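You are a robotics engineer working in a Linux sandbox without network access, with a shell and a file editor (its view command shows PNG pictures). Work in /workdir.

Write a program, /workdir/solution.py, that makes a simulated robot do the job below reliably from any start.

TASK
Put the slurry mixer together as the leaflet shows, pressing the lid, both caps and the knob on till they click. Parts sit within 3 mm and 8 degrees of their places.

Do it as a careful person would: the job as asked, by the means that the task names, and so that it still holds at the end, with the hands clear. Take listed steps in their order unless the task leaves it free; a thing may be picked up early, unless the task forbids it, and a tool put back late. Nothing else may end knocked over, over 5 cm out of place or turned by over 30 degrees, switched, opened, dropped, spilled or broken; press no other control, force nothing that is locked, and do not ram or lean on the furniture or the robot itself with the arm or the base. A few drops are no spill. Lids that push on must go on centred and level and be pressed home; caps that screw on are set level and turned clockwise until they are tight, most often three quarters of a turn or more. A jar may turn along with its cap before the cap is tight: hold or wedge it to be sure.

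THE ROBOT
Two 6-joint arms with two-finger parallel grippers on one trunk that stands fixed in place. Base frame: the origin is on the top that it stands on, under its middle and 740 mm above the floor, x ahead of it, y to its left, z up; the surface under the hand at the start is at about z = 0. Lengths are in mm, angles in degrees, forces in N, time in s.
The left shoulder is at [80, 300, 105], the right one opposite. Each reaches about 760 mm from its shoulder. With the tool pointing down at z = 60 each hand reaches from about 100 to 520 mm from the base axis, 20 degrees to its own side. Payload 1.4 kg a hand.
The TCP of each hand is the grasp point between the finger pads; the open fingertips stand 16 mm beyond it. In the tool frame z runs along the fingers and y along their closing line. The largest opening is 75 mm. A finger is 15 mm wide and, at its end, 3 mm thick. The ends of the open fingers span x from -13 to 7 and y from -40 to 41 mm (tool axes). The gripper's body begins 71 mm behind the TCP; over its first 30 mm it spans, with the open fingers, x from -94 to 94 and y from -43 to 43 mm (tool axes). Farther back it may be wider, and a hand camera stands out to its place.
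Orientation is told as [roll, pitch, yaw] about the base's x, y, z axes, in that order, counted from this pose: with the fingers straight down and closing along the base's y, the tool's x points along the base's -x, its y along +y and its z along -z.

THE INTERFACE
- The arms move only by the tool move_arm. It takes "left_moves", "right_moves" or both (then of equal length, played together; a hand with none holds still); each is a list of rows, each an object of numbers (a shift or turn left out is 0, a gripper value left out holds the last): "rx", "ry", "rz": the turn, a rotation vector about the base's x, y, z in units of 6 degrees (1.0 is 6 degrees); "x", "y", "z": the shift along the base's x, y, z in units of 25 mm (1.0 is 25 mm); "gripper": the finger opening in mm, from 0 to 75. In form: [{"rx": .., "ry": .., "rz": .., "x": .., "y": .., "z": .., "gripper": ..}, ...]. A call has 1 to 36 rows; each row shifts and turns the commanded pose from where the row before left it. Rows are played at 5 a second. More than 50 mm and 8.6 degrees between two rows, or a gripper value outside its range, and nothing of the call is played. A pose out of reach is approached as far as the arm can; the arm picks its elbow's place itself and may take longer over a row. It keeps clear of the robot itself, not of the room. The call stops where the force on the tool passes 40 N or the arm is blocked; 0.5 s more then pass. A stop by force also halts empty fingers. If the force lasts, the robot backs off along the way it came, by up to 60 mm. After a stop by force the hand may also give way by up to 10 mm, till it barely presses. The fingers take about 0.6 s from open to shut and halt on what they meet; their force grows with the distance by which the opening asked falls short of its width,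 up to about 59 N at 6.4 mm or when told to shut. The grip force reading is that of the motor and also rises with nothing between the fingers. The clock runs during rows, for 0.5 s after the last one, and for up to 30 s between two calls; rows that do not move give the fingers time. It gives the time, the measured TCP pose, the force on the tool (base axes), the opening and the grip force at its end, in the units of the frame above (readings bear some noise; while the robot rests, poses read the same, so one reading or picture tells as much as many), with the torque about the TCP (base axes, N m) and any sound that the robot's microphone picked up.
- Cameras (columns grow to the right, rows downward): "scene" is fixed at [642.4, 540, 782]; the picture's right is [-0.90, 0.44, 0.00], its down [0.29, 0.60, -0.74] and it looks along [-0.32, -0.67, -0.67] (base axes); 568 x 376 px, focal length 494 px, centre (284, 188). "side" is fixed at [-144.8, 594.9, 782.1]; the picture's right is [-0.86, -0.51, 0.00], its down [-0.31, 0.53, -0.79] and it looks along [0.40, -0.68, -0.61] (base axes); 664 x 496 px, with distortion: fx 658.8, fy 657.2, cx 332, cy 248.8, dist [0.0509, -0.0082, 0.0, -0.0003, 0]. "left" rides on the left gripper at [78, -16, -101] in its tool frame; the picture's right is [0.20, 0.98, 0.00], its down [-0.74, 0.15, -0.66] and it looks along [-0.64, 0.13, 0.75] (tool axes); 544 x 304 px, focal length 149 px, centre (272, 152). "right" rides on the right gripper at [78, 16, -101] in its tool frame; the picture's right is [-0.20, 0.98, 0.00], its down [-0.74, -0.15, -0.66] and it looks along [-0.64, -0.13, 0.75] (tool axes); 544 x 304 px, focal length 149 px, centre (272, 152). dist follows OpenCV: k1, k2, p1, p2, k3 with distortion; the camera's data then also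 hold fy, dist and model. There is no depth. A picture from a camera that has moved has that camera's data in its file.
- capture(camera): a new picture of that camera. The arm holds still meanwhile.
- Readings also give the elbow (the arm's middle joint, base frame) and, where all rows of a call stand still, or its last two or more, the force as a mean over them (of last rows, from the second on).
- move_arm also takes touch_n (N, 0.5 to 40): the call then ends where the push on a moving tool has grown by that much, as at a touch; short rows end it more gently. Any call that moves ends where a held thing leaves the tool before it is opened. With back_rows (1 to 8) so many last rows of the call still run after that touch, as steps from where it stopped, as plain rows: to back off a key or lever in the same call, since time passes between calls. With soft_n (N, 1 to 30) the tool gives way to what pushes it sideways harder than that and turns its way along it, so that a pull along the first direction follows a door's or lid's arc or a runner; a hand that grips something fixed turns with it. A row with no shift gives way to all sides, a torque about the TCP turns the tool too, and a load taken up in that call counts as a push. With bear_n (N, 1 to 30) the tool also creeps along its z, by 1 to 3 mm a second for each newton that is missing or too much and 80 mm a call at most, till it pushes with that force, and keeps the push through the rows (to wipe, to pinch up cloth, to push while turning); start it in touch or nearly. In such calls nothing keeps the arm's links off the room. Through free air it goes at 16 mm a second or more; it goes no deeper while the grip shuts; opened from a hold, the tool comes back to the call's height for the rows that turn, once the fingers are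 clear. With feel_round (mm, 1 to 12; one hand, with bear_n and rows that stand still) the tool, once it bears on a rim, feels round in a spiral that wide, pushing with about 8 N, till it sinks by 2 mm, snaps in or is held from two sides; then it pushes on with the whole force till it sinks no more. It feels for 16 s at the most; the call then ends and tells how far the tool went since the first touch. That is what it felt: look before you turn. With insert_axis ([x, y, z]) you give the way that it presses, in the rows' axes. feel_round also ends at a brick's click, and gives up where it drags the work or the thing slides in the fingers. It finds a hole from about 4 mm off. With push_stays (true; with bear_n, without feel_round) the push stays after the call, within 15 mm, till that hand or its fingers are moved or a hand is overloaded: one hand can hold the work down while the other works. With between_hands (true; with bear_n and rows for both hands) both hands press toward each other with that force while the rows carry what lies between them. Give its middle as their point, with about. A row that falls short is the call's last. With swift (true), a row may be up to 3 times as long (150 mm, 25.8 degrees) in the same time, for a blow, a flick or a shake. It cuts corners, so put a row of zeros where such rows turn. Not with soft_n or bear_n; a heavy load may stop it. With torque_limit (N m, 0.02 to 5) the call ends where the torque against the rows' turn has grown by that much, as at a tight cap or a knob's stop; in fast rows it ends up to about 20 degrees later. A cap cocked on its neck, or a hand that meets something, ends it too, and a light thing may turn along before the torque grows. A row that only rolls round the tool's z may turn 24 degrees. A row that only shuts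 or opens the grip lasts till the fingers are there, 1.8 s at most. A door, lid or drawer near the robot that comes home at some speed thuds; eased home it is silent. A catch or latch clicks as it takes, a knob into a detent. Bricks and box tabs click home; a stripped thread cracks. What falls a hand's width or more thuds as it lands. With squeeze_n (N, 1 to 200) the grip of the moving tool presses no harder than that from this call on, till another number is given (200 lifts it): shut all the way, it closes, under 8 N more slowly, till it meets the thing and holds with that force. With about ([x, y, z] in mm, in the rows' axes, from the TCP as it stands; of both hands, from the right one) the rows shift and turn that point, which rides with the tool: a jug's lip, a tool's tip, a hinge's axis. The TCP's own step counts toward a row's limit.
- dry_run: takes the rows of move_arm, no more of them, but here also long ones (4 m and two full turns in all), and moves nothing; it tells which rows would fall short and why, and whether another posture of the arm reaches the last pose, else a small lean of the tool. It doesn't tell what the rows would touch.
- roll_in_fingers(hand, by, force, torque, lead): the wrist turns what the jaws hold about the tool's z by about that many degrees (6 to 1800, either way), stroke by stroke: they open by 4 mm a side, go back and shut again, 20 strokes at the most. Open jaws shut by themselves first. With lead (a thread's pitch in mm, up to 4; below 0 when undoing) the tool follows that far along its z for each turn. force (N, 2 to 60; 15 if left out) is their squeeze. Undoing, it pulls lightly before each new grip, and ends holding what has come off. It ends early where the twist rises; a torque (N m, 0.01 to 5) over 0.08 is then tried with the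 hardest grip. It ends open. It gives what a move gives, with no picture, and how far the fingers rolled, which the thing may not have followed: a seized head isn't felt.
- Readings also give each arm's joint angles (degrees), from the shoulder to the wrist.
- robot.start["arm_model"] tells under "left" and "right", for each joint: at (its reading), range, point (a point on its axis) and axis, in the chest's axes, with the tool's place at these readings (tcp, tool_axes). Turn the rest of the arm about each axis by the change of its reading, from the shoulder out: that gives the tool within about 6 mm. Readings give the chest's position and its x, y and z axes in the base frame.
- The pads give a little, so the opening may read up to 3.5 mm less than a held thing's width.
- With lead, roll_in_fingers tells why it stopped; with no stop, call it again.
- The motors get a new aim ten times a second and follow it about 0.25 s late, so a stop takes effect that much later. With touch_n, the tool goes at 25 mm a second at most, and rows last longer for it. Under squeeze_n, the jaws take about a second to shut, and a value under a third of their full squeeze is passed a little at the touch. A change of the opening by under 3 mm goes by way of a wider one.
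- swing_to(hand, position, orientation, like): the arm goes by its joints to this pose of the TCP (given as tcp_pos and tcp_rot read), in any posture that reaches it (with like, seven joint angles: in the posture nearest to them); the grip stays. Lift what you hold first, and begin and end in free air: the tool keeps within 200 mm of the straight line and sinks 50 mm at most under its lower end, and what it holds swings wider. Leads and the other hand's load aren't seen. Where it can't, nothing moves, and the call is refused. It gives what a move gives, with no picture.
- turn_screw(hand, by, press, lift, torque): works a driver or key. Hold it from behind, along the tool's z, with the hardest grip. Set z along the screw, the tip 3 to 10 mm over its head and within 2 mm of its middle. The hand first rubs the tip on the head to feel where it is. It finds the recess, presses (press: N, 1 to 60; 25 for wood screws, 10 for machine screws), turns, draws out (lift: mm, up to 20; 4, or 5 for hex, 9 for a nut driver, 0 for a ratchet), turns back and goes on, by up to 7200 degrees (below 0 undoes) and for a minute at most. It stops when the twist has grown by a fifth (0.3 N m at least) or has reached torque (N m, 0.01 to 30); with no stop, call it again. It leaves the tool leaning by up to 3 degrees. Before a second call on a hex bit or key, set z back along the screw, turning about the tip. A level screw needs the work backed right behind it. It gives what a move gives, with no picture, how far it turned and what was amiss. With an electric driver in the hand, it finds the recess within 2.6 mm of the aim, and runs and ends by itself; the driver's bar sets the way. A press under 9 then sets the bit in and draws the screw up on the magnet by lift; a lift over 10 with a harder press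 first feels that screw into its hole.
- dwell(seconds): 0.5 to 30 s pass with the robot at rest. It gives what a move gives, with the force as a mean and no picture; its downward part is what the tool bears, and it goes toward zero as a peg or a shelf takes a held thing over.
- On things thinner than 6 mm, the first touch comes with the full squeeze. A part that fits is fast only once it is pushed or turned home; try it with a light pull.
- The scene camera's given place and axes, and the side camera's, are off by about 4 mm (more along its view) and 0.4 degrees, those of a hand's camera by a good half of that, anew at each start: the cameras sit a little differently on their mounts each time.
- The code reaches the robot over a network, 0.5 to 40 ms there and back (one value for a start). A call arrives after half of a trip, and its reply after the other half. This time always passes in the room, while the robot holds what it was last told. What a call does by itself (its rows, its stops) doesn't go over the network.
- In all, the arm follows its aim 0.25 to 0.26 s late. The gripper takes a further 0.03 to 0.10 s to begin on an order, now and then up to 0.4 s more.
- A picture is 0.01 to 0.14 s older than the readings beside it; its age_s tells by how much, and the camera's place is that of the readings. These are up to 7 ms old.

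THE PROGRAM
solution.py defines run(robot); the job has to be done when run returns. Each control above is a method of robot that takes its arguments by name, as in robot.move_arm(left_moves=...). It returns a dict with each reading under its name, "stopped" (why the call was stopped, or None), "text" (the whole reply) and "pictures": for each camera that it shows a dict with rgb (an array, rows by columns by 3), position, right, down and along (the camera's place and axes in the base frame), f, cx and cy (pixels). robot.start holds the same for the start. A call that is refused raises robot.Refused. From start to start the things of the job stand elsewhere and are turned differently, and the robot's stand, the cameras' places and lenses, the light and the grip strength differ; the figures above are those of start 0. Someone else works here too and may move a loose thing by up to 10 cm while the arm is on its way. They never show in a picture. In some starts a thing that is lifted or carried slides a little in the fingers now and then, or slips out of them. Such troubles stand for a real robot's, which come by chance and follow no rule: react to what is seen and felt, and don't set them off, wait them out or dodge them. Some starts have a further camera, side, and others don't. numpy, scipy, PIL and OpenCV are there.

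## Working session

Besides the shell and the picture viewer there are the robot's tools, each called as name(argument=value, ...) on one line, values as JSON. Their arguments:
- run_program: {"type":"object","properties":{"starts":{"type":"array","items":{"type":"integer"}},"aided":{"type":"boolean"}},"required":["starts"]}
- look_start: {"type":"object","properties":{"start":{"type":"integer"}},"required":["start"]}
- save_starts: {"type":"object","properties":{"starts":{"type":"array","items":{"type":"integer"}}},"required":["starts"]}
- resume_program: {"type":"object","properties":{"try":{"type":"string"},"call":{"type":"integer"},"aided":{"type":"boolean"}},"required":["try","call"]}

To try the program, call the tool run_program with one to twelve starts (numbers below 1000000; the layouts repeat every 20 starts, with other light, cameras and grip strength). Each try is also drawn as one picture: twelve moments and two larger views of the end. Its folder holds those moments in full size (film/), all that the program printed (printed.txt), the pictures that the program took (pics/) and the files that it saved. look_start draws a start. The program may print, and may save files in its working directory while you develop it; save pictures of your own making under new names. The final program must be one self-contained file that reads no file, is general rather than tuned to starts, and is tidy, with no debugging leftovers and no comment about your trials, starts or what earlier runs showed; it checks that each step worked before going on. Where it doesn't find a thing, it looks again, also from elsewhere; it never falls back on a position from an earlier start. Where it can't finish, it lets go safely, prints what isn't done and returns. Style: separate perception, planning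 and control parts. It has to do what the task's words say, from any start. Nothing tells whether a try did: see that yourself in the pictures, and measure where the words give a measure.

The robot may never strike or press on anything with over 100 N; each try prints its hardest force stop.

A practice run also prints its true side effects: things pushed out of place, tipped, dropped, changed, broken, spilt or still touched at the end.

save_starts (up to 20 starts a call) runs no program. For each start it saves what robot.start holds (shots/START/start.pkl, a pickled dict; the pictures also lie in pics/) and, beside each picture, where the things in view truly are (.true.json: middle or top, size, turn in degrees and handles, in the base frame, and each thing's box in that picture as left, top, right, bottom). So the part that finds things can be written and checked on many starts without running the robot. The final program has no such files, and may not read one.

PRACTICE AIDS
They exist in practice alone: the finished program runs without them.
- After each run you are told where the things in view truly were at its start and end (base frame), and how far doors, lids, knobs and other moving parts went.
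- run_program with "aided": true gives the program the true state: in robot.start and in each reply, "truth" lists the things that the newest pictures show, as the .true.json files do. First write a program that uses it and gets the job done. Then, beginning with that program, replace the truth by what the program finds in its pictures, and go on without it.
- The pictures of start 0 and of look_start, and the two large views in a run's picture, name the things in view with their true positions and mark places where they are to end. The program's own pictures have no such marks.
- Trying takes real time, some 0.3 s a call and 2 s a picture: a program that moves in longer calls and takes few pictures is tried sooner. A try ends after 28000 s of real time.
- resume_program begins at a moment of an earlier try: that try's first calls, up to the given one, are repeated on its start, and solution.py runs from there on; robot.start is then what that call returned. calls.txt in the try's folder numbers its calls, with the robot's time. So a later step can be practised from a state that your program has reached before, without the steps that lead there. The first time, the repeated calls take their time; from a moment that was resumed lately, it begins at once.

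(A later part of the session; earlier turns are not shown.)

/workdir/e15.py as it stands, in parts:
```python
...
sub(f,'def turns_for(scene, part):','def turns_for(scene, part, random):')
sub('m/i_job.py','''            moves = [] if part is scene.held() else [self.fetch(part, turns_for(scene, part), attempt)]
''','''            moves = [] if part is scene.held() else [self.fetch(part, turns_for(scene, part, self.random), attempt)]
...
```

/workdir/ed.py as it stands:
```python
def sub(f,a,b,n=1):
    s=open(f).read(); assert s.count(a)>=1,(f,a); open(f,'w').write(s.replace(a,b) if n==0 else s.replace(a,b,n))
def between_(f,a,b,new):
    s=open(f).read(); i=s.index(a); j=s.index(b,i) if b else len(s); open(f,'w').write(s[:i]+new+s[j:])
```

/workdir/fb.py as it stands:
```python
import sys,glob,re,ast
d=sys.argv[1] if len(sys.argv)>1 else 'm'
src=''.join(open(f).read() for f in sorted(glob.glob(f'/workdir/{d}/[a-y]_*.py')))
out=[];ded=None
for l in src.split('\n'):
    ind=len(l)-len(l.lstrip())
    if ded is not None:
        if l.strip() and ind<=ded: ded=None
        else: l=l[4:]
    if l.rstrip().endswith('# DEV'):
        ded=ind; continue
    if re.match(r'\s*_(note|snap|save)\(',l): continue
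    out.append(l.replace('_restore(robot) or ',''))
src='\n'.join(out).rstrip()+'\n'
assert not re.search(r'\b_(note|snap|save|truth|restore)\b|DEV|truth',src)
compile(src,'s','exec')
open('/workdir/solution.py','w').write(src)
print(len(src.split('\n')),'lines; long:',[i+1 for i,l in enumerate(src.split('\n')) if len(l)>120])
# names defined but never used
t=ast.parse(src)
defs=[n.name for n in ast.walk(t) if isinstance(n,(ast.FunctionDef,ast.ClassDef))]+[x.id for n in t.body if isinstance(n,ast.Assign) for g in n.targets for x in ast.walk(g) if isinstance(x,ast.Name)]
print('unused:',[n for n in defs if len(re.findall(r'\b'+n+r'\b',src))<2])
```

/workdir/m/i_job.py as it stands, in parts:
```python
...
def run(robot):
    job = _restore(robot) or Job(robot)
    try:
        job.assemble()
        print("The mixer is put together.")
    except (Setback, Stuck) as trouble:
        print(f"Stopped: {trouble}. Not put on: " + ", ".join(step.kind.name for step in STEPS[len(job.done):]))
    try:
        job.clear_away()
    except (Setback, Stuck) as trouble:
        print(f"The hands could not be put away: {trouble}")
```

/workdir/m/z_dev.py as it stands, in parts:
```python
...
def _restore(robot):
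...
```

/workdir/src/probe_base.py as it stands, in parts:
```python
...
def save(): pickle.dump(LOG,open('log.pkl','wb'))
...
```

```bash
cd /workdir && python3 - <<'E'
from ed import *
sub('m/i_job.py','''    except (Setback, Stuck) as trouble:
        print(f"Stopped''','''    except (Setback, Stuck, robot.Refused) as trouble:
        print(f"Stopped''')
sub('m/i_job.py','''    except (Setback, Stuck) as trouble:
        print(f"The hands''','''    except (Setback, Stuck, robot.Refused) as trouble:
        print(f"The hands''')
sub('fb.py',"l.replace('_restore(robot) or ','')","l.replace('_restore(robot) or ','').replace('STEPS[len(self.done):]','STEPS')")
E
python3 fb.py && tail -50 solution.py && cp solution.py bak/sol_m7.py
```

```text
2060 lines; long: []
unused: []
            move = self.carry(part, step, sorted(moves_for(scene, part, step), key=lambda m: m.final != final))
            if not move.final:
                self.set_down(part, move.place)
                return False
            self.fit(part, step)
        if not (self.hand.clicks or self.inspect(part, 10 if step.clicks else 3)):
            self.lose(part)
            raise Lost("it is not on its seat")
        if step.clicks and not self.hand.clicks:
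            self.press_from_above(part)
        if part.kind in (CRANK, KNOB):
            self.point_crank(part, 1.5 if part.kind is KNOB else 8)
        self.park(self.eye)
        return True

    def assemble(self):
        scene = self.scene
        self.survey()
        for part, step in [(t, s) for t in scene.things for s in STEPS[1:] if t.kind is s.kind]:
            if hemmed_in(scene, part):
                self.keep_trying(self.put_aside, part, step)
        for step in STEPS:
            part = next(t for t in scene.things if t.kind is step.kind and t not in scene.mixer())
            self.keep_trying(self.put_on, part, step)
            self.done.append(step)

    def clear_away(self):
        """Put down what is still held, and take both hands out of the way."""
        part = self.scene.held()
        if part:
            self.withdraw()
            self.park(self.eye)
            self.keep_trying(self.put_aside, part, next(step for step in STEPS if step.kind is part.kind))
        if not self.parked(self.hand):
            self.withdraw()
        self.park(self.eye)
        self.park(self.hand)


def run(robot):
    job = Job(robot)
    try:
        job.assemble()
        print("The mixer is put together.")
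    except (Setback, Stuck, robot.Refused) as trouble:
        print(f"Stopped: {trouble}. Not put on: " + ", ".join(step.kind.name for step in STEPS[len(job.done):]))
    try:
        job.clear_away()
    except (Setback, Stuck, robot.Refused) as trouble:
        print(f"The hands could not be put away: {trouble}")
```

run_program(starts=[110,111,112,113,114,115,116,117,118,119])

```text
start 110: the program ran to its end; ended at 1008 s after 440 calls; force stops 0; side effects: none; picture: runs/028_start110/film.png
truly, at the start (base frame, mm): mixer jug middle [301.0, -112.0, 55.0], turned -87.0 degrees; square shaft middle [451.0, -9.0, 81.0], turned -70.0 degrees; wire beater middle [110.0, -101.0, 15.0], turned -13.0 degrees; beater spacer middle [388.0, -174.0, 6.0], turned 179.0 degrees; wire beater middle [264.0, 25.0, 15.0], turned 114.0 degrees; shaft bush middle [185.0, -131.0, 12.0], turned 177.0 degrees; mixer crank middle [280.0, -300.0, 12.0], turned 128.0 degrees; mixer lid middle [395.0, -291.0, 13.0], turned -114.0 degrees; shaft cap middle [196.0, -175.0, 8.0], turned 12.0 degrees; crank knob middle [212.0, -231.0, 14.0], turned -120.0 degrees; spout cap middle [219.0, -59.0, 8.0], turned -36.0 degrees; broccoli crown middle [386.0, 279.0, 29.0], turned -146.0 degrees; broccoli crown middle [386.0, 207.0, 29.0], turned -99.0 degrees; pineapple chunk middle [312.0, 279.0, 18.0], turned -177.0 degrees; pineapple chunk middle [313.0, 206.0, 18.0], turned -130.0 degrees; vegetable board middle [314.0, 207.0, 5.0], turned -90.0 degrees
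truly, at the end (base frame, mm): mixer jug middle [302.0, -111.0, 55.0], turned -89.0 degrees; square shaft middle [302.0, -91.0, 83.0], turned -88.0 degrees; wire beater middle [301.0, -90.0, 85.0], turned -93.0 degrees; beater spacer middle [301.0, -91.0, 65.0], turned -178.0 degrees; wire beater middle [302.0, -91.0, 43.0], turned 89.0 degrees; shaft bush middle [302.0, -91.0, 126.0], turned -177.0 degrees; mixer crank middle [302.0, -110.0, 150.0], turned -88.0 degrees; mixer lid middle [301.0, -91.0, 115.0], turned -88.0 degrees; shaft cap middle [302.0, -90.0, 158.0], turned 33.0 degrees; crank knob middle [303.0, -133.0, 160.0], turned -84.0 degrees; spout cap middle [267.0, -92.0, 123.0], turned -19.0 degrees; pineapple chunk middle [312.0, 279.0, 18.0], turned -177.0 degrees; broccoli crown middle [386.0, 279.0, 29.0], turned -146.0 degrees; mushroom cap middle [242.0, 279.0, 21.0], turned 121.0 degrees; pineapple chunk middle [313.0, 206.0, 18.0], turned -130.0 degrees; broccoli crown middle [386.0, 207.0, 29.0], turned -99.0 degrees
Setback with the spout cap: something is in the hand's way
The mixer is put together.

start 111: the program ran to its end; ended at 1091 s after 444 calls; force stops 0; side effects: none; picture: runs/028_start111/film.png
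truly, at the start (base frame, mm): mixer jug middle [350.0, -106.0, 55.0], turned 9.0 degrees; square shaft middle [473.0, -27.0, 81.0], turned -102.0 degrees; wire beater middle [220.0, 37.0, 15.0], turned -92.0 degrees; beater spacer middle [458.0, -286.0, 6.0], turned -106.0 degrees; wire beater middle [373.0, 42.0, 15.0], turned -94.0 degrees; shaft bush middle [206.0, -309.0, 12.0], turned 108.0 degrees; mixer crank middle [210.0, -219.0, 12.0], turned -65.0 degrees; mixer lid middle [133.0, -86.0, 13.0], turned 67.0 degrees; shaft cap middle [112.0, -196.0, 8.0], turned 56.0 degrees; crank knob middle [296.0, -229.0, 14.0], turned 49.0 degrees; spout cap middle [158.0, -229.0, 8.0], turned 76.0 degrees; broccoli crown middle [386.0, 279.0, 29.0], turned -146.0 degrees; broccoli crown middle [386.0, 207.0, 29.0], turned -99.0 degrees; pineapple chunk middle [312.0, 279.0, 18.0], turned -177.0 degrees; pineapple chunk middle [313.0, 206.0, 18.0], turned -130.0 degrees; vegetable board middle [314.0, 207.0, 5.0], turned -90.0 degrees
truly, at the end (base frame, mm): mixer jug middle [350.0, -106.0, 55.0], turned 9.0 degrees; square shaft middle [330.0, -110.0, 83.0], turned -84.0 degrees; wire beater middle [331.0, -109.0, 44.0], turned -83.0 degrees; beater spacer middle [331.0, -110.0, 65.0], turned -82.0 degrees; wire beater middle [331.0, -110.0, 85.0], turned -84.0 degrees; shaft bush middle [331.0, -109.0, 126.0], turned -174.0 degrees; mixer crank middle [350.0, -107.0, 150.0], turned 7.0 degrees; mixer lid middle [330.0, -109.0, 115.0], turned 5.0 degrees; shaft cap middle [330.0, -110.0, 158.0], turned -58.0 degrees; crank knob middle [373.0, -105.0, 160.0], turned 59.0 degrees; spout cap middle [334.0, -143.0, 123.0], turned -13.0 degrees; pineapple chunk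 middle [312.0, 279.0, 18.0], turned -177.0 degrees; broccoli crown middle [386.0, 279.0, 29.0], turned -146.0 degrees; mushroom cap middle [242.0, 279.0, 21.0], turned 121.0 degrees; pineapple chunk middle [313.0, 206.0, 18.0], turned -130.0 degrees; broccoli crown middle [386.0, 207.0, 29.0], turned -99.0 degrees
The mixer is put together.

start 112: the program ran to its end; ended at 1211 s after 493 calls; force stops 0; side effects: none; picture: runs/028_start112/film.png
truly, at the start (base frame, mm): mixer jug middle [302.0, -146.0, 55.0], turned -76.0 degrees; square shaft middle [483.0, 31.0, 81.0], turned -88.0 degrees; wire beater middle [235.0, 17.0, 15.0], turned -176.0 degrees; beater spacer middle [151.0, -250.0, 6.0], turned -3.0 degrees; wire beater middle [384.0, -3.0, 15.0], turned 171.0 degrees; shaft bush middle [445.0, -143.0, 12.0], turned 159.0 degrees; mixer crank middle [139.0, -186.0, 12.0], turned 30.0 degrees; mixer lid middle [280.0, -308.0, 13.0], turned -178.0 degrees; shaft cap middle [449.0, -284.0, 8.0], turned 108.0 degrees; crank knob middle [141.0, 57.0, 14.0], turned 41.0 degrees; spout cap middle [202.0, -222.0, 8.0], turned 36.0 degrees; broccoli crown middle [386.0, 279.0, 29.0], turned -146.0 degrees; broccoli crown middle [386.0, 207.0, 29.0], turned -99.0 degrees; pineapple chunk middle [312.0, 279.0, 18.0], turned -177.0 degrees; pineapple chunk middle [313.0, 206.0, 18.0], turned -130.0 degrees; vegetable board middle [314.0, 207.0, 5.0], turned -90.0 degrees
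truly, at the end (base frame, mm): mixer jug middle [302.0, -146.0, 55.0], turned -76.0 degrees; square shaft middle [297.0, -127.0, 83.0], turned -75.0 degrees; wire beater middle [297.0, -127.0, 44.0], turned -166.0 degrees; beater spacer middle [297.0, -127.0, 65.0], turned -166.0 degrees; wire beater middle [298.0, -128.0, 86.0], turned 105.0 degrees; shaft bush middle [297.0, -127.0, 126.0], turned 105.0 degrees; mixer crank middle [303.0, -147.0, 150.0], turned -75.0 degrees; mixer lid middle [297.0, -127.0, 115.0], turned -76.0 degrees; shaft cap middle [298.0, -128.0, 158.0], turned 144.0 degrees; crank knob middle [309.0, -169.0, 159.0], turned -4.0 degrees; spout cap middle [264.0, -135.0, 123.0], turned 74.0 degrees; pineapple chunk middle [312.0, 279.0, 18.0], turned -177.0 degrees; broccoli crown middle [386.0, 279.0, 29.0], turned -146.0 degrees; mushroom cap middle [242.0, 279.0, 21.0], turned 121.0 degrees; pineapple chunk middle [313.0, 206.0, 18.0], turned -130.0 degrees; broccoli crown middle [386.0, 207.0, 29.0], turned -99.0 degrees
The mixer is put together.

start 113: the program ran to its end; ended at 1182 s after 515 calls; force stops 0; side effects: none; picture: runs/028_start113/film.png
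truly, at the start (base frame, mm): mixer jug middle [337.0, -138.0, 55.0], turned -90.0 degrees; square shaft middle [466.0, 32.0, 81.0], turned -93.0 degrees; wire beater middle [262.0, 11.0, 15.0], turned -99.0 degrees; beater spacer middle [220.0, -194.0, 6.0], turned 60.0 degrees; wire beater middle [373.0, 6.0, 15.0], turned -77.0 degrees; shaft bush middle [188.0, 41.0, 12.0], turned 171.0 degrees; mixer crank middle [303.0, -261.0, 12.0], turned 114.0 degrees; mixer lid middle [458.0, -259.0, 13.0], turned -98.0 degrees; shaft cap middle [432.0, -123.0, 8.0], turned -46.0 degrees; crank knob middle [204.0, -104.0, 14.0], turned 52.0 degrees; spout cap middle [157.0, -64.0, 8.0], turned 36.0 degrees; broccoli crown middle [386.0, 279.0, 29.0], turned -146.0 degrees; broccoli crown middle [386.0, 207.0, 29.0], turned -99.0 degrees; pineapple chunk middle [312.0, 279.0, 18.0], turned -177.0 degrees; pineapple chunk middle [313.0, 206.0, 18.0], turned -130.0 degrees; vegetable board middle [314.0, 207.0, 5.0], turned -90.0 degrees
truly, at the end (base frame, mm): mixer jug middle [337.0, -138.0, 55.0], turned -90.0 degrees; square shaft middle [337.0, -118.0, 83.0], turned -90.0 degrees; wire beater middle [338.0, -118.0, 44.0], turned -90.0 degrees; beater spacer middle [338.0, -118.0, 65.0], turned 89.0 degrees; wire beater middle [338.0, -118.0, 85.0], turned -89.0 degrees; shaft bush middle [337.0, -118.0, 126.0], turned 177.0 degrees; mixer crank middle [338.0, -138.0, 150.0], turned -90.0 degrees; mixer lid middle [337.0, -118.0, 115.0], turned -89.0 degrees; shaft cap middle [338.0, -119.0, 158.0], turned -121.0 degrees; crank knob middle [338.0, -160.0, 159.0], turned 26.0 degrees; spout cap middle [303.0, -119.0, 123.0], turned 7.0 degrees; broccoli crown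 middle [386.0, 279.0, 29.0], turned -146.0 degrees; mushroom cap middle [242.0, 279.0, 21.0], turned 121.0 degrees; pineapple chunk middle [313.0, 206.0, 18.0], turned -130.0 degrees; broccoli crown middle [386.0, 207.0, 29.0], turned -99.0 degrees; mushroom cap middle [242.0, 207.0, 21.0], turned 168.0 degrees
Setback with the shaft: the jug is not where it was
Setback with the shaft: the jug is not where it was
Setback with the shaft: the jug is not where it was
Setback with the shaft: the jug is not where it was
The mixer is put together.

start 114: the program ran to its end; ended at 1024 s after 436 calls; force stops 0; side effects: none; picture: runs/028_start114/film.png
truly, at the start (base frame, mm): mixer jug middle [349.0, -117.0, 55.0], turned -83.0 degrees; square shaft middle [472.0, -33.0, 81.0], turned -89.0 degrees; wire beater middle [214.0, 29.0, 15.0], turned -112.0 degrees; beater spacer middle [432.0, -104.0, 6.0], turned 60.0 degrees; wire beater middle [369.0, 32.0, 15.0], turned 117.0 degrees; shaft bush middle [221.0, -308.0, 12.0], turned 128.0 degrees; mixer crank middle [248.0, -98.0, 12.0], turned -115.0 degrees; mixer lid middle [434.0, -269.0, 13.0], turned 82.0 degrees; shaft cap middle [181.0, -63.0, 8.0], turned 81.0 degrees; crank knob middle [443.0, -155.0, 14.0], turned 21.0 degrees; spout cap middle [146.0, -119.0, 8.0], turned -89.0 degrees; broccoli crown middle [386.0, 279.0, 29.0], turned -146.0 degrees; broccoli crown middle [386.0, 207.0, 29.0], turned -99.0 degrees; pineapple chunk middle [312.0, 279.0, 18.0], turned -177.0 degrees; pineapple chunk middle [313.0, 206.0, 18.0], turned -130.0 degrees; vegetable board middle [314.0, 207.0, 5.0], turned -90.0 degrees
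truly, at the end (base frame, mm): mixer jug middle [349.0, -116.0, 55.0], turned -83.0 degrees; square shaft middle [347.0, -96.0, 83.0], turned -83.0 degrees; beater spacer middle [347.0, -96.0, 65.0], turned 88.0 degrees; shaft bush middle [347.0, -97.0, 126.0], turned -171.0 degrees; mixer crank middle [350.0, -116.0, 150.0], turned -82.0 degrees; mixer lid middle [347.0, -97.0, 115.0], turned -83.0 degrees; shaft cap middle [347.0, -96.0, 158.0], turned 47.0 degrees; crank knob middle [353.0, -138.0, 160.0], turned 13.0 degrees; spout cap middle [313.0, -101.0, 123.0], turned -103.0 degrees; pineapple chunk middle [312.0, 279.0, 18.0], turned -177.0 degrees; broccoli crown middle [386.0, 279.0, 29.0], turned -146.0 degrees; mushroom cap middle [242.0, 279.0, 21.0], turned 121.0 degrees; pineapple chunk middle [313.0, 206.0, 18.0], turned -130.0 degrees; broccoli crown middle [386.0, 207.0, 29.0], turned -99.0 degrees; mushroom cap middle [242.0, 207.0, 21.0], turned 168.0 degrees; vegetable board middle [314.0, 207.0, 5.0], turned -90.0 degrees
The mixer is put together.

start 115: the program ran to its end; ended at 1036 s after 444 calls; force stops 0; side effects: none; picture: runs/028_start115/film.png
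truly, at the start (base frame, mm): mixer jug middle [387.0, -121.0, 55.0], turned -90.0 degrees; square shaft middle [462.0, -8.0, 81.0], turned -95.0 degrees; wire beater middle [129.0, -57.0, 15.0], turned 72.0 degrees; beater spacer middle [217.0, -228.0, 6.0], turned -89.0 degrees; wire beater middle [271.0, 38.0, 15.0], turned -106.0 degrees; shaft bush middle [176.0, -169.0, 12.0], turned -19.0 degrees; mixer crank middle [241.0, -91.0, 12.0], turned 93.0 degrees; mixer lid middle [406.0, -291.0, 13.0], turned 10.0 degrees; shaft cap middle [479.0, -116.0, 8.0], turned -129.0 degrees; crank knob middle [257.0, -234.0, 14.0], turned 31.0 degrees; spout cap middle [310.0, -314.0, 8.0], turned -117.0 degrees; broccoli crown middle [386.0, 279.0, 29.0], turned -146.0 degrees; broccoli crown middle [386.0, 207.0, 29.0], turned -99.0 degrees; pineapple chunk middle [312.0, 279.0, 18.0], turned -177.0 degrees; pineapple chunk middle [313.0, 206.0, 18.0], turned -130.0 degrees; vegetable board middle [314.0, 207.0, 5.0], turned -90.0 degrees
truly, at the end (base frame, mm): mixer jug middle [387.0, -121.0, 55.0], turned -90.0 degrees; square shaft middle [387.0, -102.0, 83.0], turned -92.0 degrees; wire beater middle [387.0, -101.0, 44.0], turned -2.0 degrees; beater spacer middle [387.0, -101.0, 65.0], turned -93.0 degrees; wire beater middle [388.0, -101.0, 86.0], turned -92.0 degrees; shaft bush middle [387.0, -102.0, 126.0], turned 2.0 degrees; mixer crank middle [388.0, -122.0, 150.0], turned -89.0 degrees; mixer lid middle [387.0, -101.0, 115.0], turned -90.0 degrees; shaft cap middle [388.0, -102.0, 158.0], turned 159.0 degrees; crank knob middle [389.0, -145.0, 159.0], turned 54.0 degrees; spout cap middle [353.0, -101.0, 123.0], turned -81.0 degrees; pineapple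 chunk middle [312.0, 279.0, 18.0], turned -177.0 degrees; broccoli crown middle [386.0, 279.0, 29.0], turned -146.0 degrees; mushroom cap middle [242.0, 279.0, 21.0], turned 121.0 degrees; pineapple chunk middle [313.0, 206.0, 18.0], turned -130.0 degrees; broccoli crown middle [386.0, 207.0, 29.0], turned -99.0 degrees
The mixer is put together.

start 116: the program ran to its end; ended at 1172 s after 467 calls; force stops 0; side effects: none; picture: runs/028_start116/film.png
truly, at the start (base frame, mm): mixer jug middle [432.0, -129.0, 55.0], turned -116.0 degrees; square shaft middle [468.0, 3.0, 81.0], turned -91.0 degrees; wire beater middle [136.0, 27.0, 15.0], turned 104.0 degrees; beater spacer middle [327.0, -122.0, 6.0], turned -175.0 degrees; wire beater middle [304.0, 31.0, 15.0], turned -43.0 degrees; shaft bush middle [201.0, -279.0, 12.0], turned 180.0 degrees; mixer crank middle [264.0, -314.0, 12.0], turned 101.0 degrees; mixer lid middle [102.0, -136.0, 13.0], turned -114.0 degrees; shaft cap middle [373.0, -291.0, 8.0], turned -23.0 degrees; crank knob middle [228.0, -83.0, 14.0], turned -164.0 degrees; spout cap middle [213.0, -146.0, 8.0], turned -148.0 degrees; broccoli crown middle [386.0, 279.0, 29.0], turned -146.0 degrees; broccoli crown middle [386.0, 207.0, 29.0], turned -99.0 degrees; pineapple chunk middle [312.0, 279.0, 18.0], turned -177.0 degrees; pineapple chunk middle [313.0, 206.0, 18.0], turned -130.0 degrees; vegetable board middle [314.0, 207.0, 5.0], turned -90.0 degrees
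truly, at the end (base frame, mm): mixer jug middle [432.0, -129.0, 55.0], turned -116.0 degrees; square shaft middle [441.0, -111.0, 83.0], turned -26.0 degrees; wire beater middle [441.0, -111.0, 85.0], turned 62.0 degrees; beater spacer middle [441.0, -110.0, 65.0], turned 153.0 degrees; wire beater middle [441.0, -110.0, 43.0], turned -118.0 degrees; shaft bush middle [441.0, -111.0, 126.0], turned -118.0 degrees; mixer crank middle [431.0, -129.0, 150.0], turned -116.0 degrees; mixer lid middle [441.0, -111.0, 115.0], turned -116.0 degrees; shaft cap middle [441.0, -111.0, 158.0], turned 3.0 degrees; crank knob middle [421.0, -149.0, 160.0], turned 169.0 degrees; spout cap middle [411.0, -96.0, 123.0], turned -176.0 degrees; broccoli crown middle [386.0, 279.0, 29.0], turned -146.0 degrees; pineapple chunk middle [312.0, 279.0, 18.0], turned -177.0 degrees; mushroom cap middle [242.0, 279.0, 21.0], turned 121.0 degrees; pineapple chunk middle [313.0, 206.0, 18.0], turned -130.0 degrees; broccoli crown middle [386.0, 207.0, 29.0], turned -99.0 degrees
The mixer is put together.

start 117: the program ran to its end; ended at 972 s after 423 calls; force stops 0; side effects: none; picture: runs/028_start117/film.png
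truly, at the start (base frame, mm): mixer jug middle [346.0, -116.0, 55.0], turned -89.0 degrees; square shaft middle [427.0, 11.0, 81.0], turned -94.0 degrees; wire beater middle [167.0, -36.0, 15.0], turned 23.0 degrees; beater spacer middle [455.0, -60.0, 6.0], turned -36.0 degrees; wire beater middle [298.0, 34.0, 15.0], turned -102.0 degrees; shaft bush middle [475.0, -111.0, 12.0], turned -12.0 degrees; mixer crank middle [251.0, -306.0, 12.0], turned 12.0 degrees; mixer lid middle [459.0, -285.0, 13.0], turned 170.0 degrees; shaft cap middle [164.0, -155.0, 8.0], turned -39.0 degrees; crank knob middle [244.0, -219.0, 14.0], turned -76.0 degrees; spout cap middle [216.0, -157.0, 8.0], turned -98.0 degrees; broccoli crown middle [386.0, 279.0, 29.0], turned -146.0 degrees; broccoli crown middle [386.0, 207.0, 29.0], turned -99.0 degrees; pineapple chunk middle [312.0, 279.0, 18.0], turned -177.0 degrees; pineapple chunk middle [313.0, 206.0, 18.0], turned -130.0 degrees; vegetable board middle [314.0, 207.0, 5.0], turned -90.0 degrees
truly, at the end (base frame, mm): mixer jug middle [347.0, -116.0, 55.0], turned -90.0 degrees; square shaft middle [347.0, -96.0, 83.0], turned -90.0 degrees; wire beater middle [346.0, -95.0, 43.0], turned 0.0 degrees; beater spacer middle [347.0, -95.0, 65.0], turned -89.0 degrees; wire beater middle [347.0, -95.0, 85.0], turned -89.0 degrees; shaft bush middle [347.0, -96.0, 126.0], turned 0.0 degrees; mixer crank middle [347.0, -116.0, 150.0], turned -90.0 degrees; mixer lid middle [347.0, -96.0, 115.0], turned -90.0 degrees; shaft cap middle [347.0, -96.0, 158.0], turned -31.0 degrees; crank knob middle [347.0, -138.0, 160.0], turned -55.0 degrees; spout cap middle [313.0, -96.0, 123.0], turned -91.0 degrees; pineapple chunk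 middle [312.0, 279.0, 18.0], turned -177.0 degrees; broccoli crown middle [386.0, 279.0, 29.0], turned -146.0 degrees; mushroom cap middle [242.0, 279.0, 21.0], turned 121.0 degrees; pineapple chunk middle [313.0, 206.0, 18.0], turned -130.0 degrees; broccoli crown middle [386.0, 207.0, 29.0], turned -99.0 degrees
The mixer is put together.

start 118: the program ran to its end; ended at 985 s after 431 calls; force stops 0; side effects: none; picture: runs/028_start118/film.png
truly, at the start (base frame, mm): mixer jug middle [335.0, -118.0, 55.0], turned -2.0 degrees; square shaft middle [464.0, 21.0, 81.0], turned -90.0 degrees; wire beater middle [146.0, 17.0, 15.0], turned 82.0 degrees; beater spacer middle [370.0, 1.0, 6.0], turned -133.0 degrees; wire beater middle [251.0, 33.0, 15.0], turned -79.0 degrees; shaft bush middle [486.0, -45.0, 12.0], turned 65.0 degrees; mixer crank middle [186.0, -65.0, 12.0], turned 147.0 degrees; mixer lid middle [401.0, -340.0, 13.0], turned -20.0 degrees; shaft cap middle [303.0, -332.0, 8.0], turned 122.0 degrees; crank knob middle [274.0, -272.0, 14.0], turned 88.0 degrees; spout cap middle [222.0, -208.0, 8.0], turned 84.0 degrees; broccoli crown middle [386.0, 279.0, 29.0], turned -146.0 degrees; broccoli crown middle [386.0, 207.0, 29.0], turned -99.0 degrees; pineapple chunk middle [312.0, 279.0, 18.0], turned -177.0 degrees; pineapple chunk middle [313.0, 206.0, 18.0], turned -130.0 degrees; vegetable board middle [314.0, 207.0, 5.0], turned -90.0 degrees
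truly, at the end (base frame, mm): mixer jug middle [335.0, -118.0, 55.0], turned -2.0 degrees; square shaft middle [315.0, -117.0, 83.0], turned -92.0 degrees; wire beater middle [315.0, -117.0, 85.0], turned -2.0 degrees; beater spacer middle [315.0, -117.0, 65.0], turned 177.0 degrees; wire beater middle [315.0, -117.0, 43.0], turned -92.0 degrees; shaft bush middle [315.0, -117.0, 126.0], turned 89.0 degrees; mixer crank middle [335.0, -117.0, 150.0], turned -2.0 degrees; mixer lid middle [315.0, -118.0, 115.0], turned -2.0 degrees; shaft cap middle [315.0, -117.0, 158.0], turned 158.0 degrees; crank knob middle [358.0, -118.0, 160.0], turned 107.0 degrees; spout cap middle [313.0, -151.0, 123.0], turned 128.0 degrees; pineapple chunk middle [312.0, 279.0, 18.0], turned -177.0 degrees; broccoli crown middle [386.0, 279.0, 29.0], turned -146.0 degrees; mushroom cap middle [242.0, 279.0, 21.0], turned 121.0 degrees; pineapple chunk middle [313.0, 206.0, 18.0], turned -130.0 degrees; broccoli crown middle [386.0, 207.0, 29.0], turned -99.0 degrees
The mixer is put together.

start 119: the program ran to its end; ended at 1128 s after 478 calls; force stops 0; side effects: none; picture: runs/028_start119/film.png
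truly, at the start (base frame, mm): mixer jug middle [354.0, -115.0, 55.0], turned -86.0 degrees; square shaft middle [461.0, 1.0, 81.0], turned -83.0 degrees; wire beater middle [226.0, -66.0, 15.0], turned -28.0 degrees; beater spacer middle [225.0, -167.0, 6.0], turned -126.0 degrees; wire beater middle [356.0, 18.0, 15.0], turned -74.0 degrees; shaft bush middle [484.0, -188.0, 12.0], turned -157.0 degrees; mixer crank middle [128.0, -48.0, 12.0], turned -164.0 degrees; mixer lid middle [315.0, -268.0, 13.0], turned 97.0 degrees; shaft cap middle [489.0, -240.0, 8.0], turned 78.0 degrees; crank knob middle [116.0, -2.0, 14.0], turned 173.0 degrees; spout cap middle [175.0, -160.0, 8.0], turned -110.0 degrees; broccoli crown middle [386.0, 279.0, 29.0], turned -146.0 degrees; broccoli crown middle [386.0, 207.0, 29.0], turned -99.0 degrees; pineapple chunk middle [312.0, 279.0, 18.0], turned -177.0 degrees; pineapple chunk middle [313.0, 206.0, 18.0], turned -130.0 degrees; vegetable board middle [314.0, 207.0, 5.0], turned -90.0 degrees
truly, at the end (base frame, mm): mixer jug middle [354.0, -115.0, 55.0], turned -86.0 degrees; square shaft middle [352.0, -95.0, 83.0], turned -84.0 degrees; wire beater middle [352.0, -94.0, 43.0], turned -84.0 degrees; beater spacer middle [352.0, -94.0, 65.0], turned -174.0 degrees; wire beater middle [352.0, -95.0, 85.0], turned -84.0 degrees; shaft bush middle [352.0, -95.0, 126.0], turned -176.0 degrees; mixer crank middle [354.0, -114.0, 150.0], turned -85.0 degrees; mixer lid middle [352.0, -95.0, 115.0], turned -85.0 degrees; shaft cap middle [352.0, -95.0, 158.0], turned 112.0 degrees; crank knob middle [355.0, -137.0, 160.0], turned 121.0 degrees; spout cap middle [319.0, -98.0, 123.0], turned -99.0 degrees; pineapple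 chunk middle [312.0, 279.0, 18.0], turned -177.0 degrees; broccoli crown middle [386.0, 279.0, 29.0], turned -146.0 degrees; mushroom cap middle [242.0, 279.0, 21.0], turned 121.0 degrees; pineapple chunk middle [313.0, 206.0, 18.0], turned -130.0 degrees; broccoli crown middle [386.0, 207.0, 29.0], turned -99.0 degrees
The mixer is put together.
```

View /workdir/runs/028_start114/film.png

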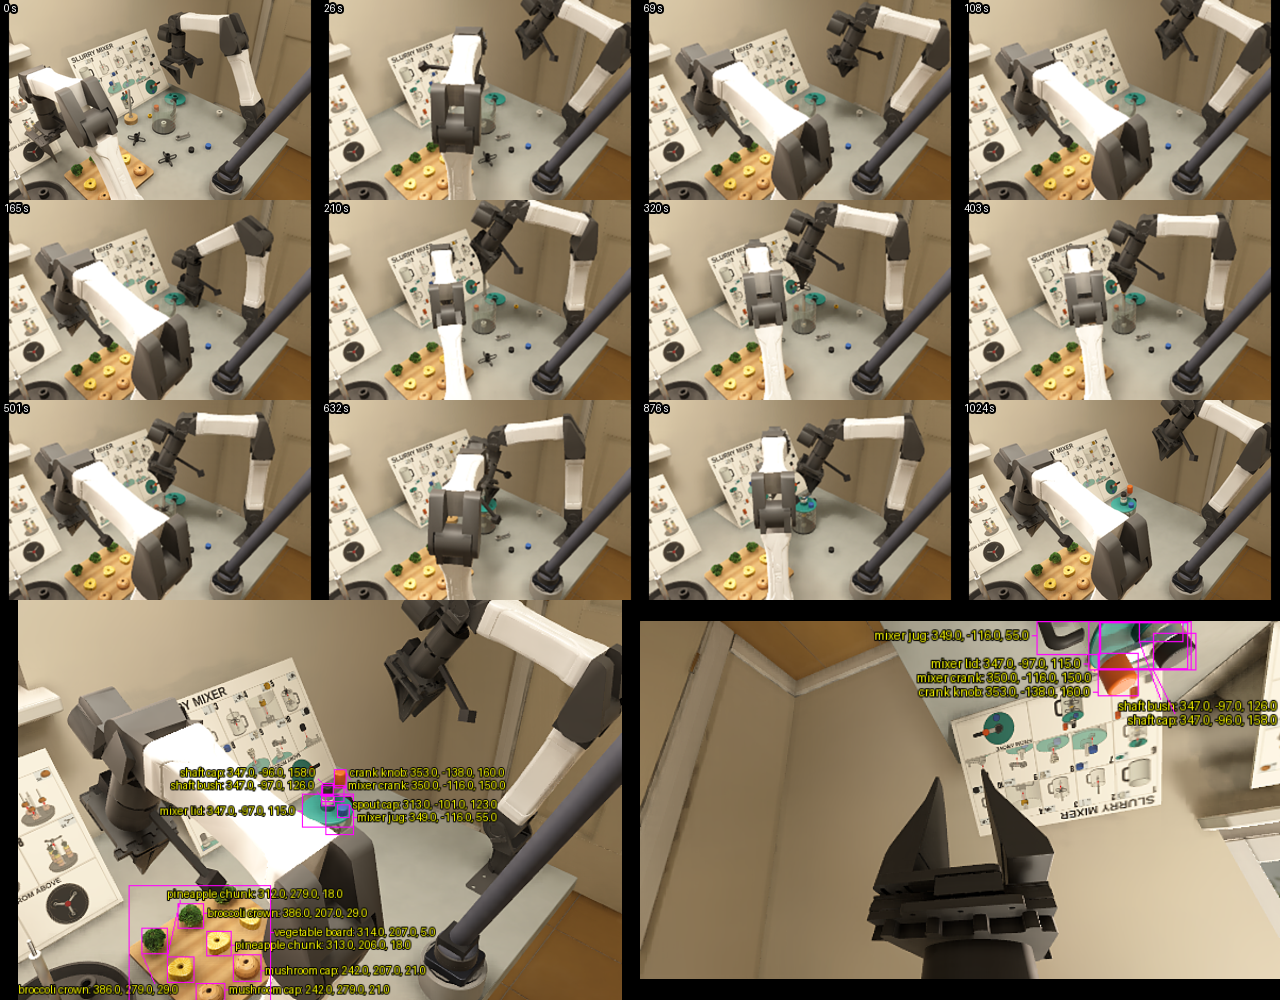

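```bash
cd /workdir && ls runs/028_start114 runs/028_start114/film && ls runs/028_start114/pics | tail -8 && tail -40 runs/028_start114/calls.txt | cut -c1-200; cat y1.py
```

```text
runs/028_start114:
calls.txt
film
film.png
pics
printed.txt
solution.py

runs/028_start114/film:
00_0s.png
01_26s.png
02_69s.png
03_108s.png
04_165s.png
05_210s.png
06_320s.png
07_403s.png
08_501s.png
09_632s.png
10_876s.png
11_1024s.png
473_left.json
473_left.png
474_right.json
474_right.png
479_left.json
479_left.png
480_right.json
480_right.png
397 941.1 s move_arm
398 944.0 s move_arm
399 944.1 s dry_run
400 949.2 s move_arm
401 951.6 s dry_run
402 956.7 s move_arm
403 956.8 s capture
404 960.4 s move_arm
405 960.4 s capture
406 964.0 s move_arm
407 966.0 s move_arm
408 969.7 s move_arm
409 969.7 s capture
410 971.9 s dry_run
411 976.8 s move_arm
412 976.9 s capture
413 977.7 s dry_run
414 983.1 s move_arm
415 983.1 s capture
416 983.1 s capture
417 987.2 s move_arm
418 987.3 s capture
419 987.3 s capture
420 990.5 s move_arm
421 997.9 s move_arm
422 997.9 s capture
423 997.9 s capture
424 1003.9 s move_arm
425 1003.9 s capture
426 1004.0 s capture
427 1006.9 s move_arm
428 1009.2 s move_arm
429 1010.8 s move_arm
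430 1014.1 s move_arm
431 1014.1 s capture
432 1014.2 s capture
433 1014.8 s dry_run
434 1020.3 s move_arm
435 1020.3 s dry_run
436 1024.1 s move_arm
import pickle,sys,glob,re
import numpy as np
def w(a): return (a+45)%90-45
for r in sys.argv[1:]:
    L=pickle.load(open(f'runs/{r}/log.pkl','rb'))
    notes=open(f'runs/{r}/notes.txt').read().split('\n')
    marks={int(n.split()[0]):n.split()[2] for n in notes if ' placed ' in n}
    last={}
    print(r)
    for i,(n,k,o) in enumerate(L):
        for t in o.get('truth',[]):
            nm=t['name']
            if nm=='wire beater': nm+=('1' if 35<t['centre'][2]<50 else '2' if 80<t['centre'][2]<90 else 'x')
            last[nm]=t
        if i in marks:
            j=last['mixer jug']['yaw']
            print('  ',i,marks[i].ljust(7),' '.join('%s %5.1f'%(s,w(last[x]['yaw']-j)) for s,x in(('shaft','square shaft'),('b1','wire beater1'),('sp','beater spacer'),('b2','wire beater2'),('bush','shaft bush'),('crank','mixer crank')) if x in last and last[x]['centre'][2]>35))
```

```bash
cd /workdir && python3 -c "
from PIL import Image
im=Image.open('runs/028_start114/pics/479_left.png'); print(im.size)
im.resize((im.width*3,im.height*3),Image.LANCZOS).save('v114.png')"
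```

```text
(544, 304)
```

View /workdir/v114.png

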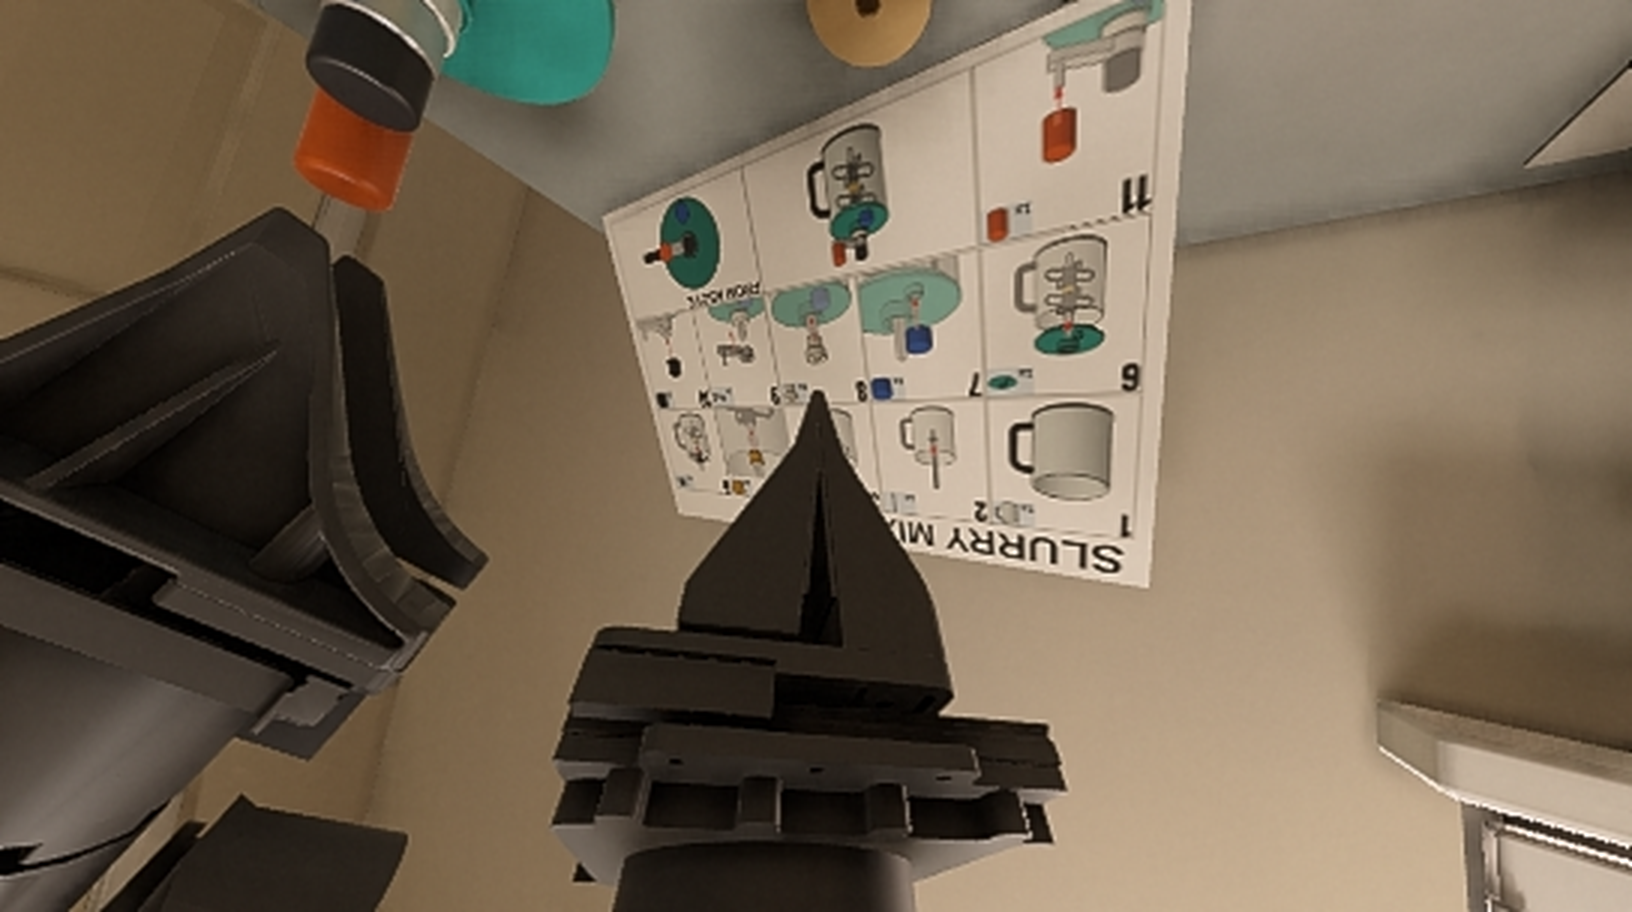

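```bash
cd /workdir && python3 -c "
from PIL import Image,ImageDraw
import glob
fs=sorted(glob.glob('runs/028_start114/pics/*.png'))[-60:]
fs=[f for f in fs if 'left' in f or 'right' in f][::5]+fs[-1:]
fs=fs[-12:]
W=Image.new('RGB',(544*3,304*4))
for i,f in enumerate(fs):
    im=Image.open(f).convert('RGB'); ImageDraw.Draw(im).text((3,290),f.split('/')[-1],fill='yellow'); W.paste(im,(544*(i%3),304*(i//3)))
W.save('v114.png')"
```

```text
(no output)
```

View /workdir/v114.png

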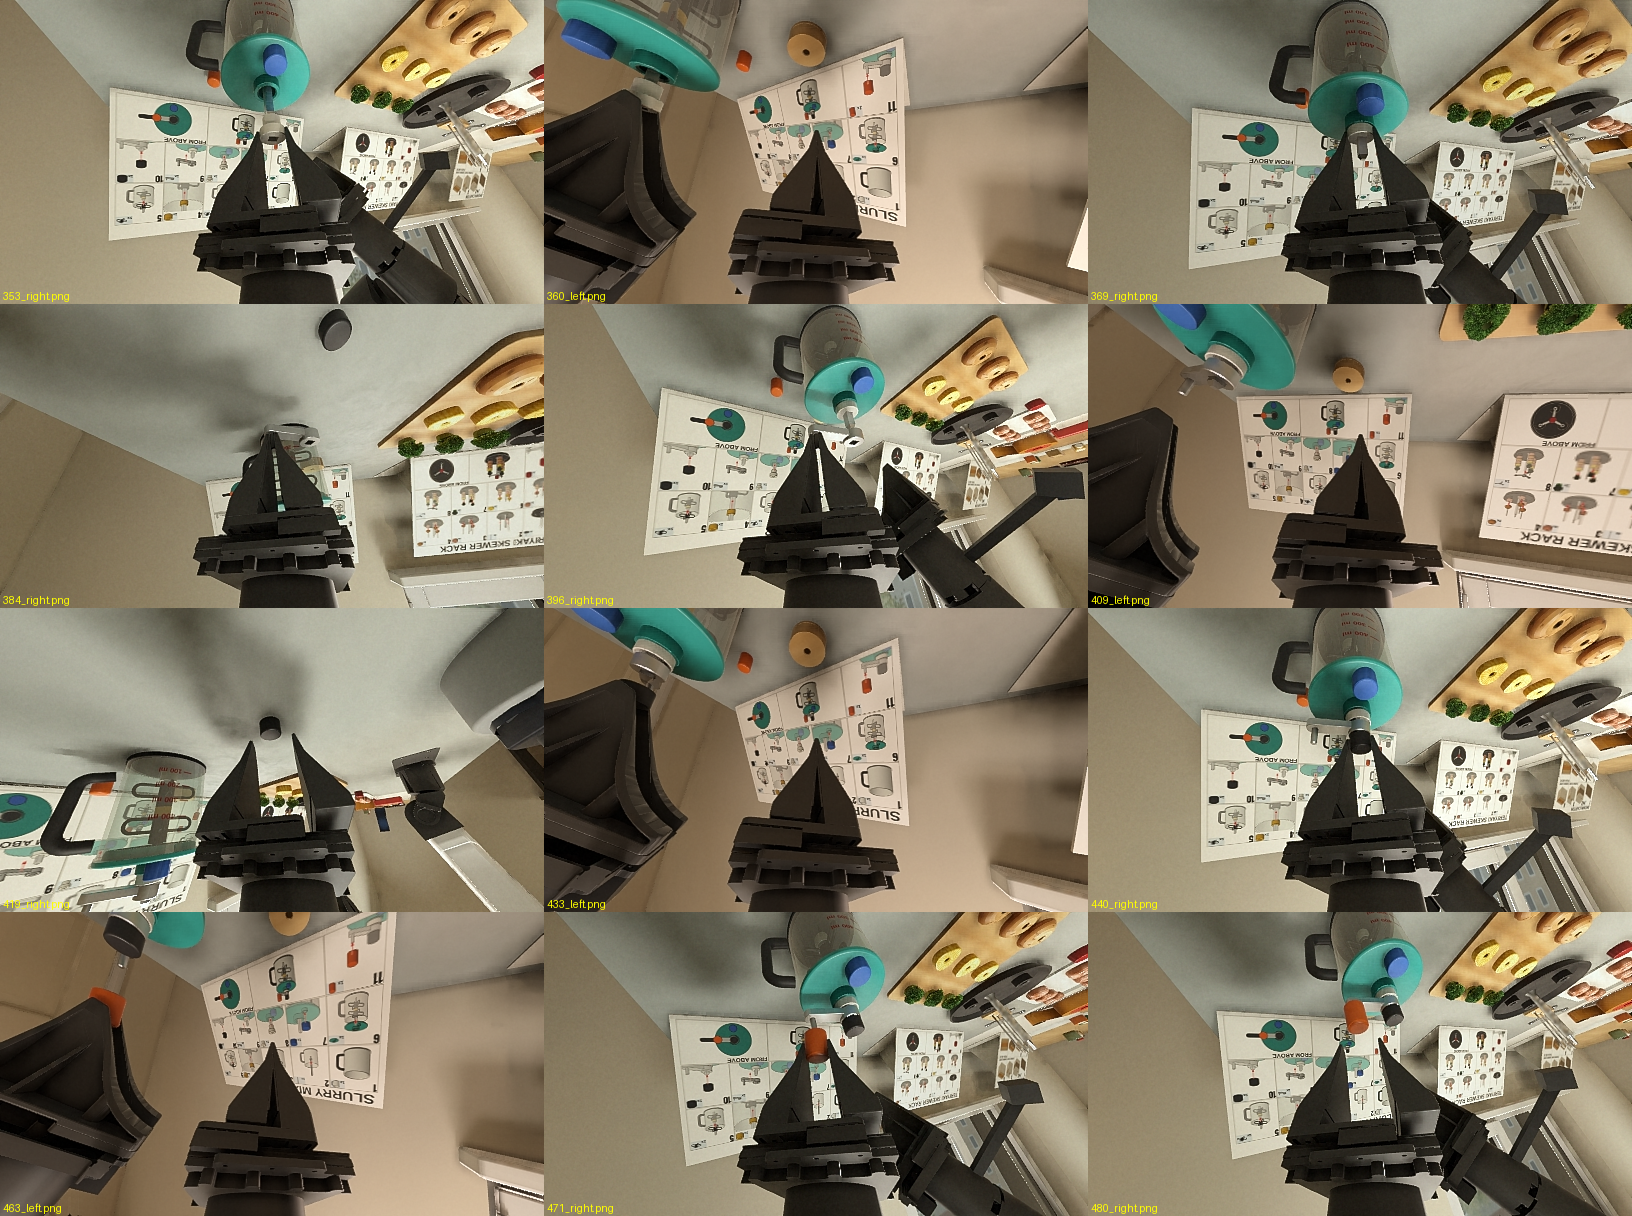

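```bash
cd /workdir && ls runs | sed 's/_start.*//' | uniq -c | tr '\n' ' '; echo; ls runs/*/log.pkl | sed 's/runs.//;s/.log.pkl//' | tr '\n' ' '; cat m/z_dev.py b.py
```

```text
      1 002       2 003       1 004       4 005       1 006       1 007       3 008       1 009       1 010       1 011       1 012       1 013       1 014       1 015       8 016       1 017       6 018       6 019       5 020       8 021       8 022       4 023      10 024       6 025       6 026       6 027      10 028 
002_start0 003_start0 003_start1 004_start0 005_start0 005_start13 005_start3 005_start7 006_start9 007_start0 008_start0 008_start5 008_start8 009_start8 010_start0 011_start0 012_start0 013_start0 014_start0 015_start0 016_start1 016_start2 016_start3 016_start4 016_start5 016_start6 016_start7 016_start8 017_start2 018_start2 018_start3 018_start5 018_start6 018_start7 018_start8 019_start14 019_start2 019_start3 019_start6 019_start7 019_start8 020_start12 020_start14 020_start2 020_start3 020_start9 021_start0 021_start1 021_start10 021_start11 021_start14 021_start15 021_start4 021_start5 022_start13 022_start16 022_start17 022_start18 022_start19 022_start22 022_start26 022_start27 023_start10 023_start16 023_start3 023_start8 025_start0 025_start10 025_start13 025_start3 025_start7 025_start9 026_start0 026_start10 026_start13 026_start3 026_start7 026_start9 027_start10 027_start13 027_start16 027_start3 027_start7 027_start9 

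import pickle as _pickle, time as _time, re as _re, os as _os
np.set_printoptions(precision=2, suppress=True, linewidth=200)
class Recorder:
    def __init__(s, robot):
        s._r = robot; s.start = robot.start; s.Refused = robot.Refused; s.log = [('start', {}, robot.start)]
    def __getattr__(s, name):
        def call(**kw):
            try: o = getattr(s._r, name)(**kw)
            except s.Refused as e:
                s.log.append((name, kw, {'refused': str(e)})); _note('REFUSED', str(e)); raise
            s.log.append((name, kw, o))
            if name not in ('capture', 'dry_run'):
                extra = [l for l in o['text'].split('\n') if not _re.match(r'(left|right)_|chest|time|(left|right) joints', l)]
                if extra: _note('TEXT', *extra)
            return o
        return call
_NOTES = []
def _note(*a):
    _NOTES.append('%d %s' % (len(_REC.log) - 1, ' '.join('%.2f' % x if isinstance(x, float) else str(x) for x in a)))
def _truth(name):
    for _, _, o in _REC.log[::-1][:1]:
        return [(t['centre'], t['yaw'], t['tilt'], t['foot_top_z']) for t in o.get('truth', []) if t['name'].endswith(name)]
_SNAPS = []
def _snap(views, things):
    n = len(_REC.log) - 1
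    held = [t for t in things if isinstance(t.parent, ArmModel)] or things[-1:]
    c = apply(held[0].frame(), (0, 0, -18 * (held[0].kind is SHAFT and isinstance(held[0].parent, ArmModel))))
    for k, v in enumerate(views):
        _SNAPS.append((n - len(views) + 1 + k, v.project(c), [v.project(apply(t.frame(), v.outline(t, things)[0])) for t in things]))
_KINDS = {k.name: k for k in (JUG, STAND, SHAFT, BEATER, SPACER, LID, SPOUT_CAP, BUSH, CRANK, SHAFT_CAP, KNOB)}
_STATES = {}
def _state(job):
    s = job.scene
    return dict(done=len(job.done), fence=float(s.fence), homes=np.array(s.homes).tolist(), things=[(t.kind.name, t.origin.tolist(), t.shift.sigma.tolist(), t.shift.value.tolist(), -2 if t.parent is s.right else s.things.index(t.parent) if t.parent else -1, t.lie.tolist()) for t in s.things],
        arms=[([e.value.tolist() for e in a.model.errors], a.aim.tolist(), [a.band.tolist(), a.middle.tolist()], a.model.mount.tolist(), a.model.q.tolist(), a.model.opening) for a in (job.eye, job.hand)])
def _save(job):
    _STATES[len(_REC.log) - 1] = _state(job); _note('SAVE', len(job.done), 'cpu %.0f' % _time.process_time())
_RESUME = None
def _restore(robot):
    if _RESUME is None: return None
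    st, start = _RESUME
    robot.start = start
    job = Job(robot); s = job.scene
    job.done = STEPS[:st['done']]; s.fence = st['fence']; s.homes = list(np.array(st['homes']))
    s.things = [Thing(_KINDS[t[0]]) for t in st['things']]
    for t, (_, o, sg, v, p, lie) in zip(s.things, st['things']):
        t.put(np.array(o), sg, s.right if p == -2 else None if p < 0 else s.things[p], np.array(lie)); t.shift.value = np.array(v)
    for a, (er, c, b, m, q, op) in zip((job.eye, job.hand), st['arms']):
        for e, v in zip(a.model.errors, er): e.value = np.array(v)
        a.aim, (a.band, a.middle), a.model.mount = np.array(c), np.array(b), np.array(m); a.model.posture = Posture(a.model, np.array(q), op)
    return job
_run = run
def run(robot):
    global _REC
    _REC = Recorder(robot)
    try: _run(_REC)
    except Exception as e:
        import traceback; _note('CRASH', traceback.format_exc()[-900:]); print('CRASH', repr(e))
    finally:
        _note('END cpu %.0f' % _time.process_time())
        _pickle.dump(_REC.log, open('log.pkl', 'wb')); open('notes.txt', 'w').write('\n'.join(_NOTES) + '\n')
        _pickle.dump((_SNAPS, _STATES, _REC.start), open('snaps.pkl', 'wb'))
import sys,glob,pickle,numpy as np
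src=''.join(open(f).read() for f in sorted(glob.glob('/workdir/m/[a-z]_*.py')))
A=[a for a in sys.argv[1:] if not a.endswith('.py')]
if A:
    _,ST,S=pickle.load(open(A[0]+'/snaps.pkl','rb'))
    S={k:v for k,v in S.items() if k not in('truth','text')}
    S['pictures']={h:{k:(np.asarray(v).tolist()) for k,v in p.items() if k!='rgb'} for h,p in S['pictures'].items()}
    src=src.replace('_RESUME = None','_RESUME = '+repr((ST[int(A[1])],S)))
for f in sys.argv[1:]:
    if f.endswith('.py'): src=src.replace('\n_run = run\n','\n'+open(f).read()+'\n_run = run\n')
open('/workdir/solution.py','w').write(src);compile(src,'s','exec')
```

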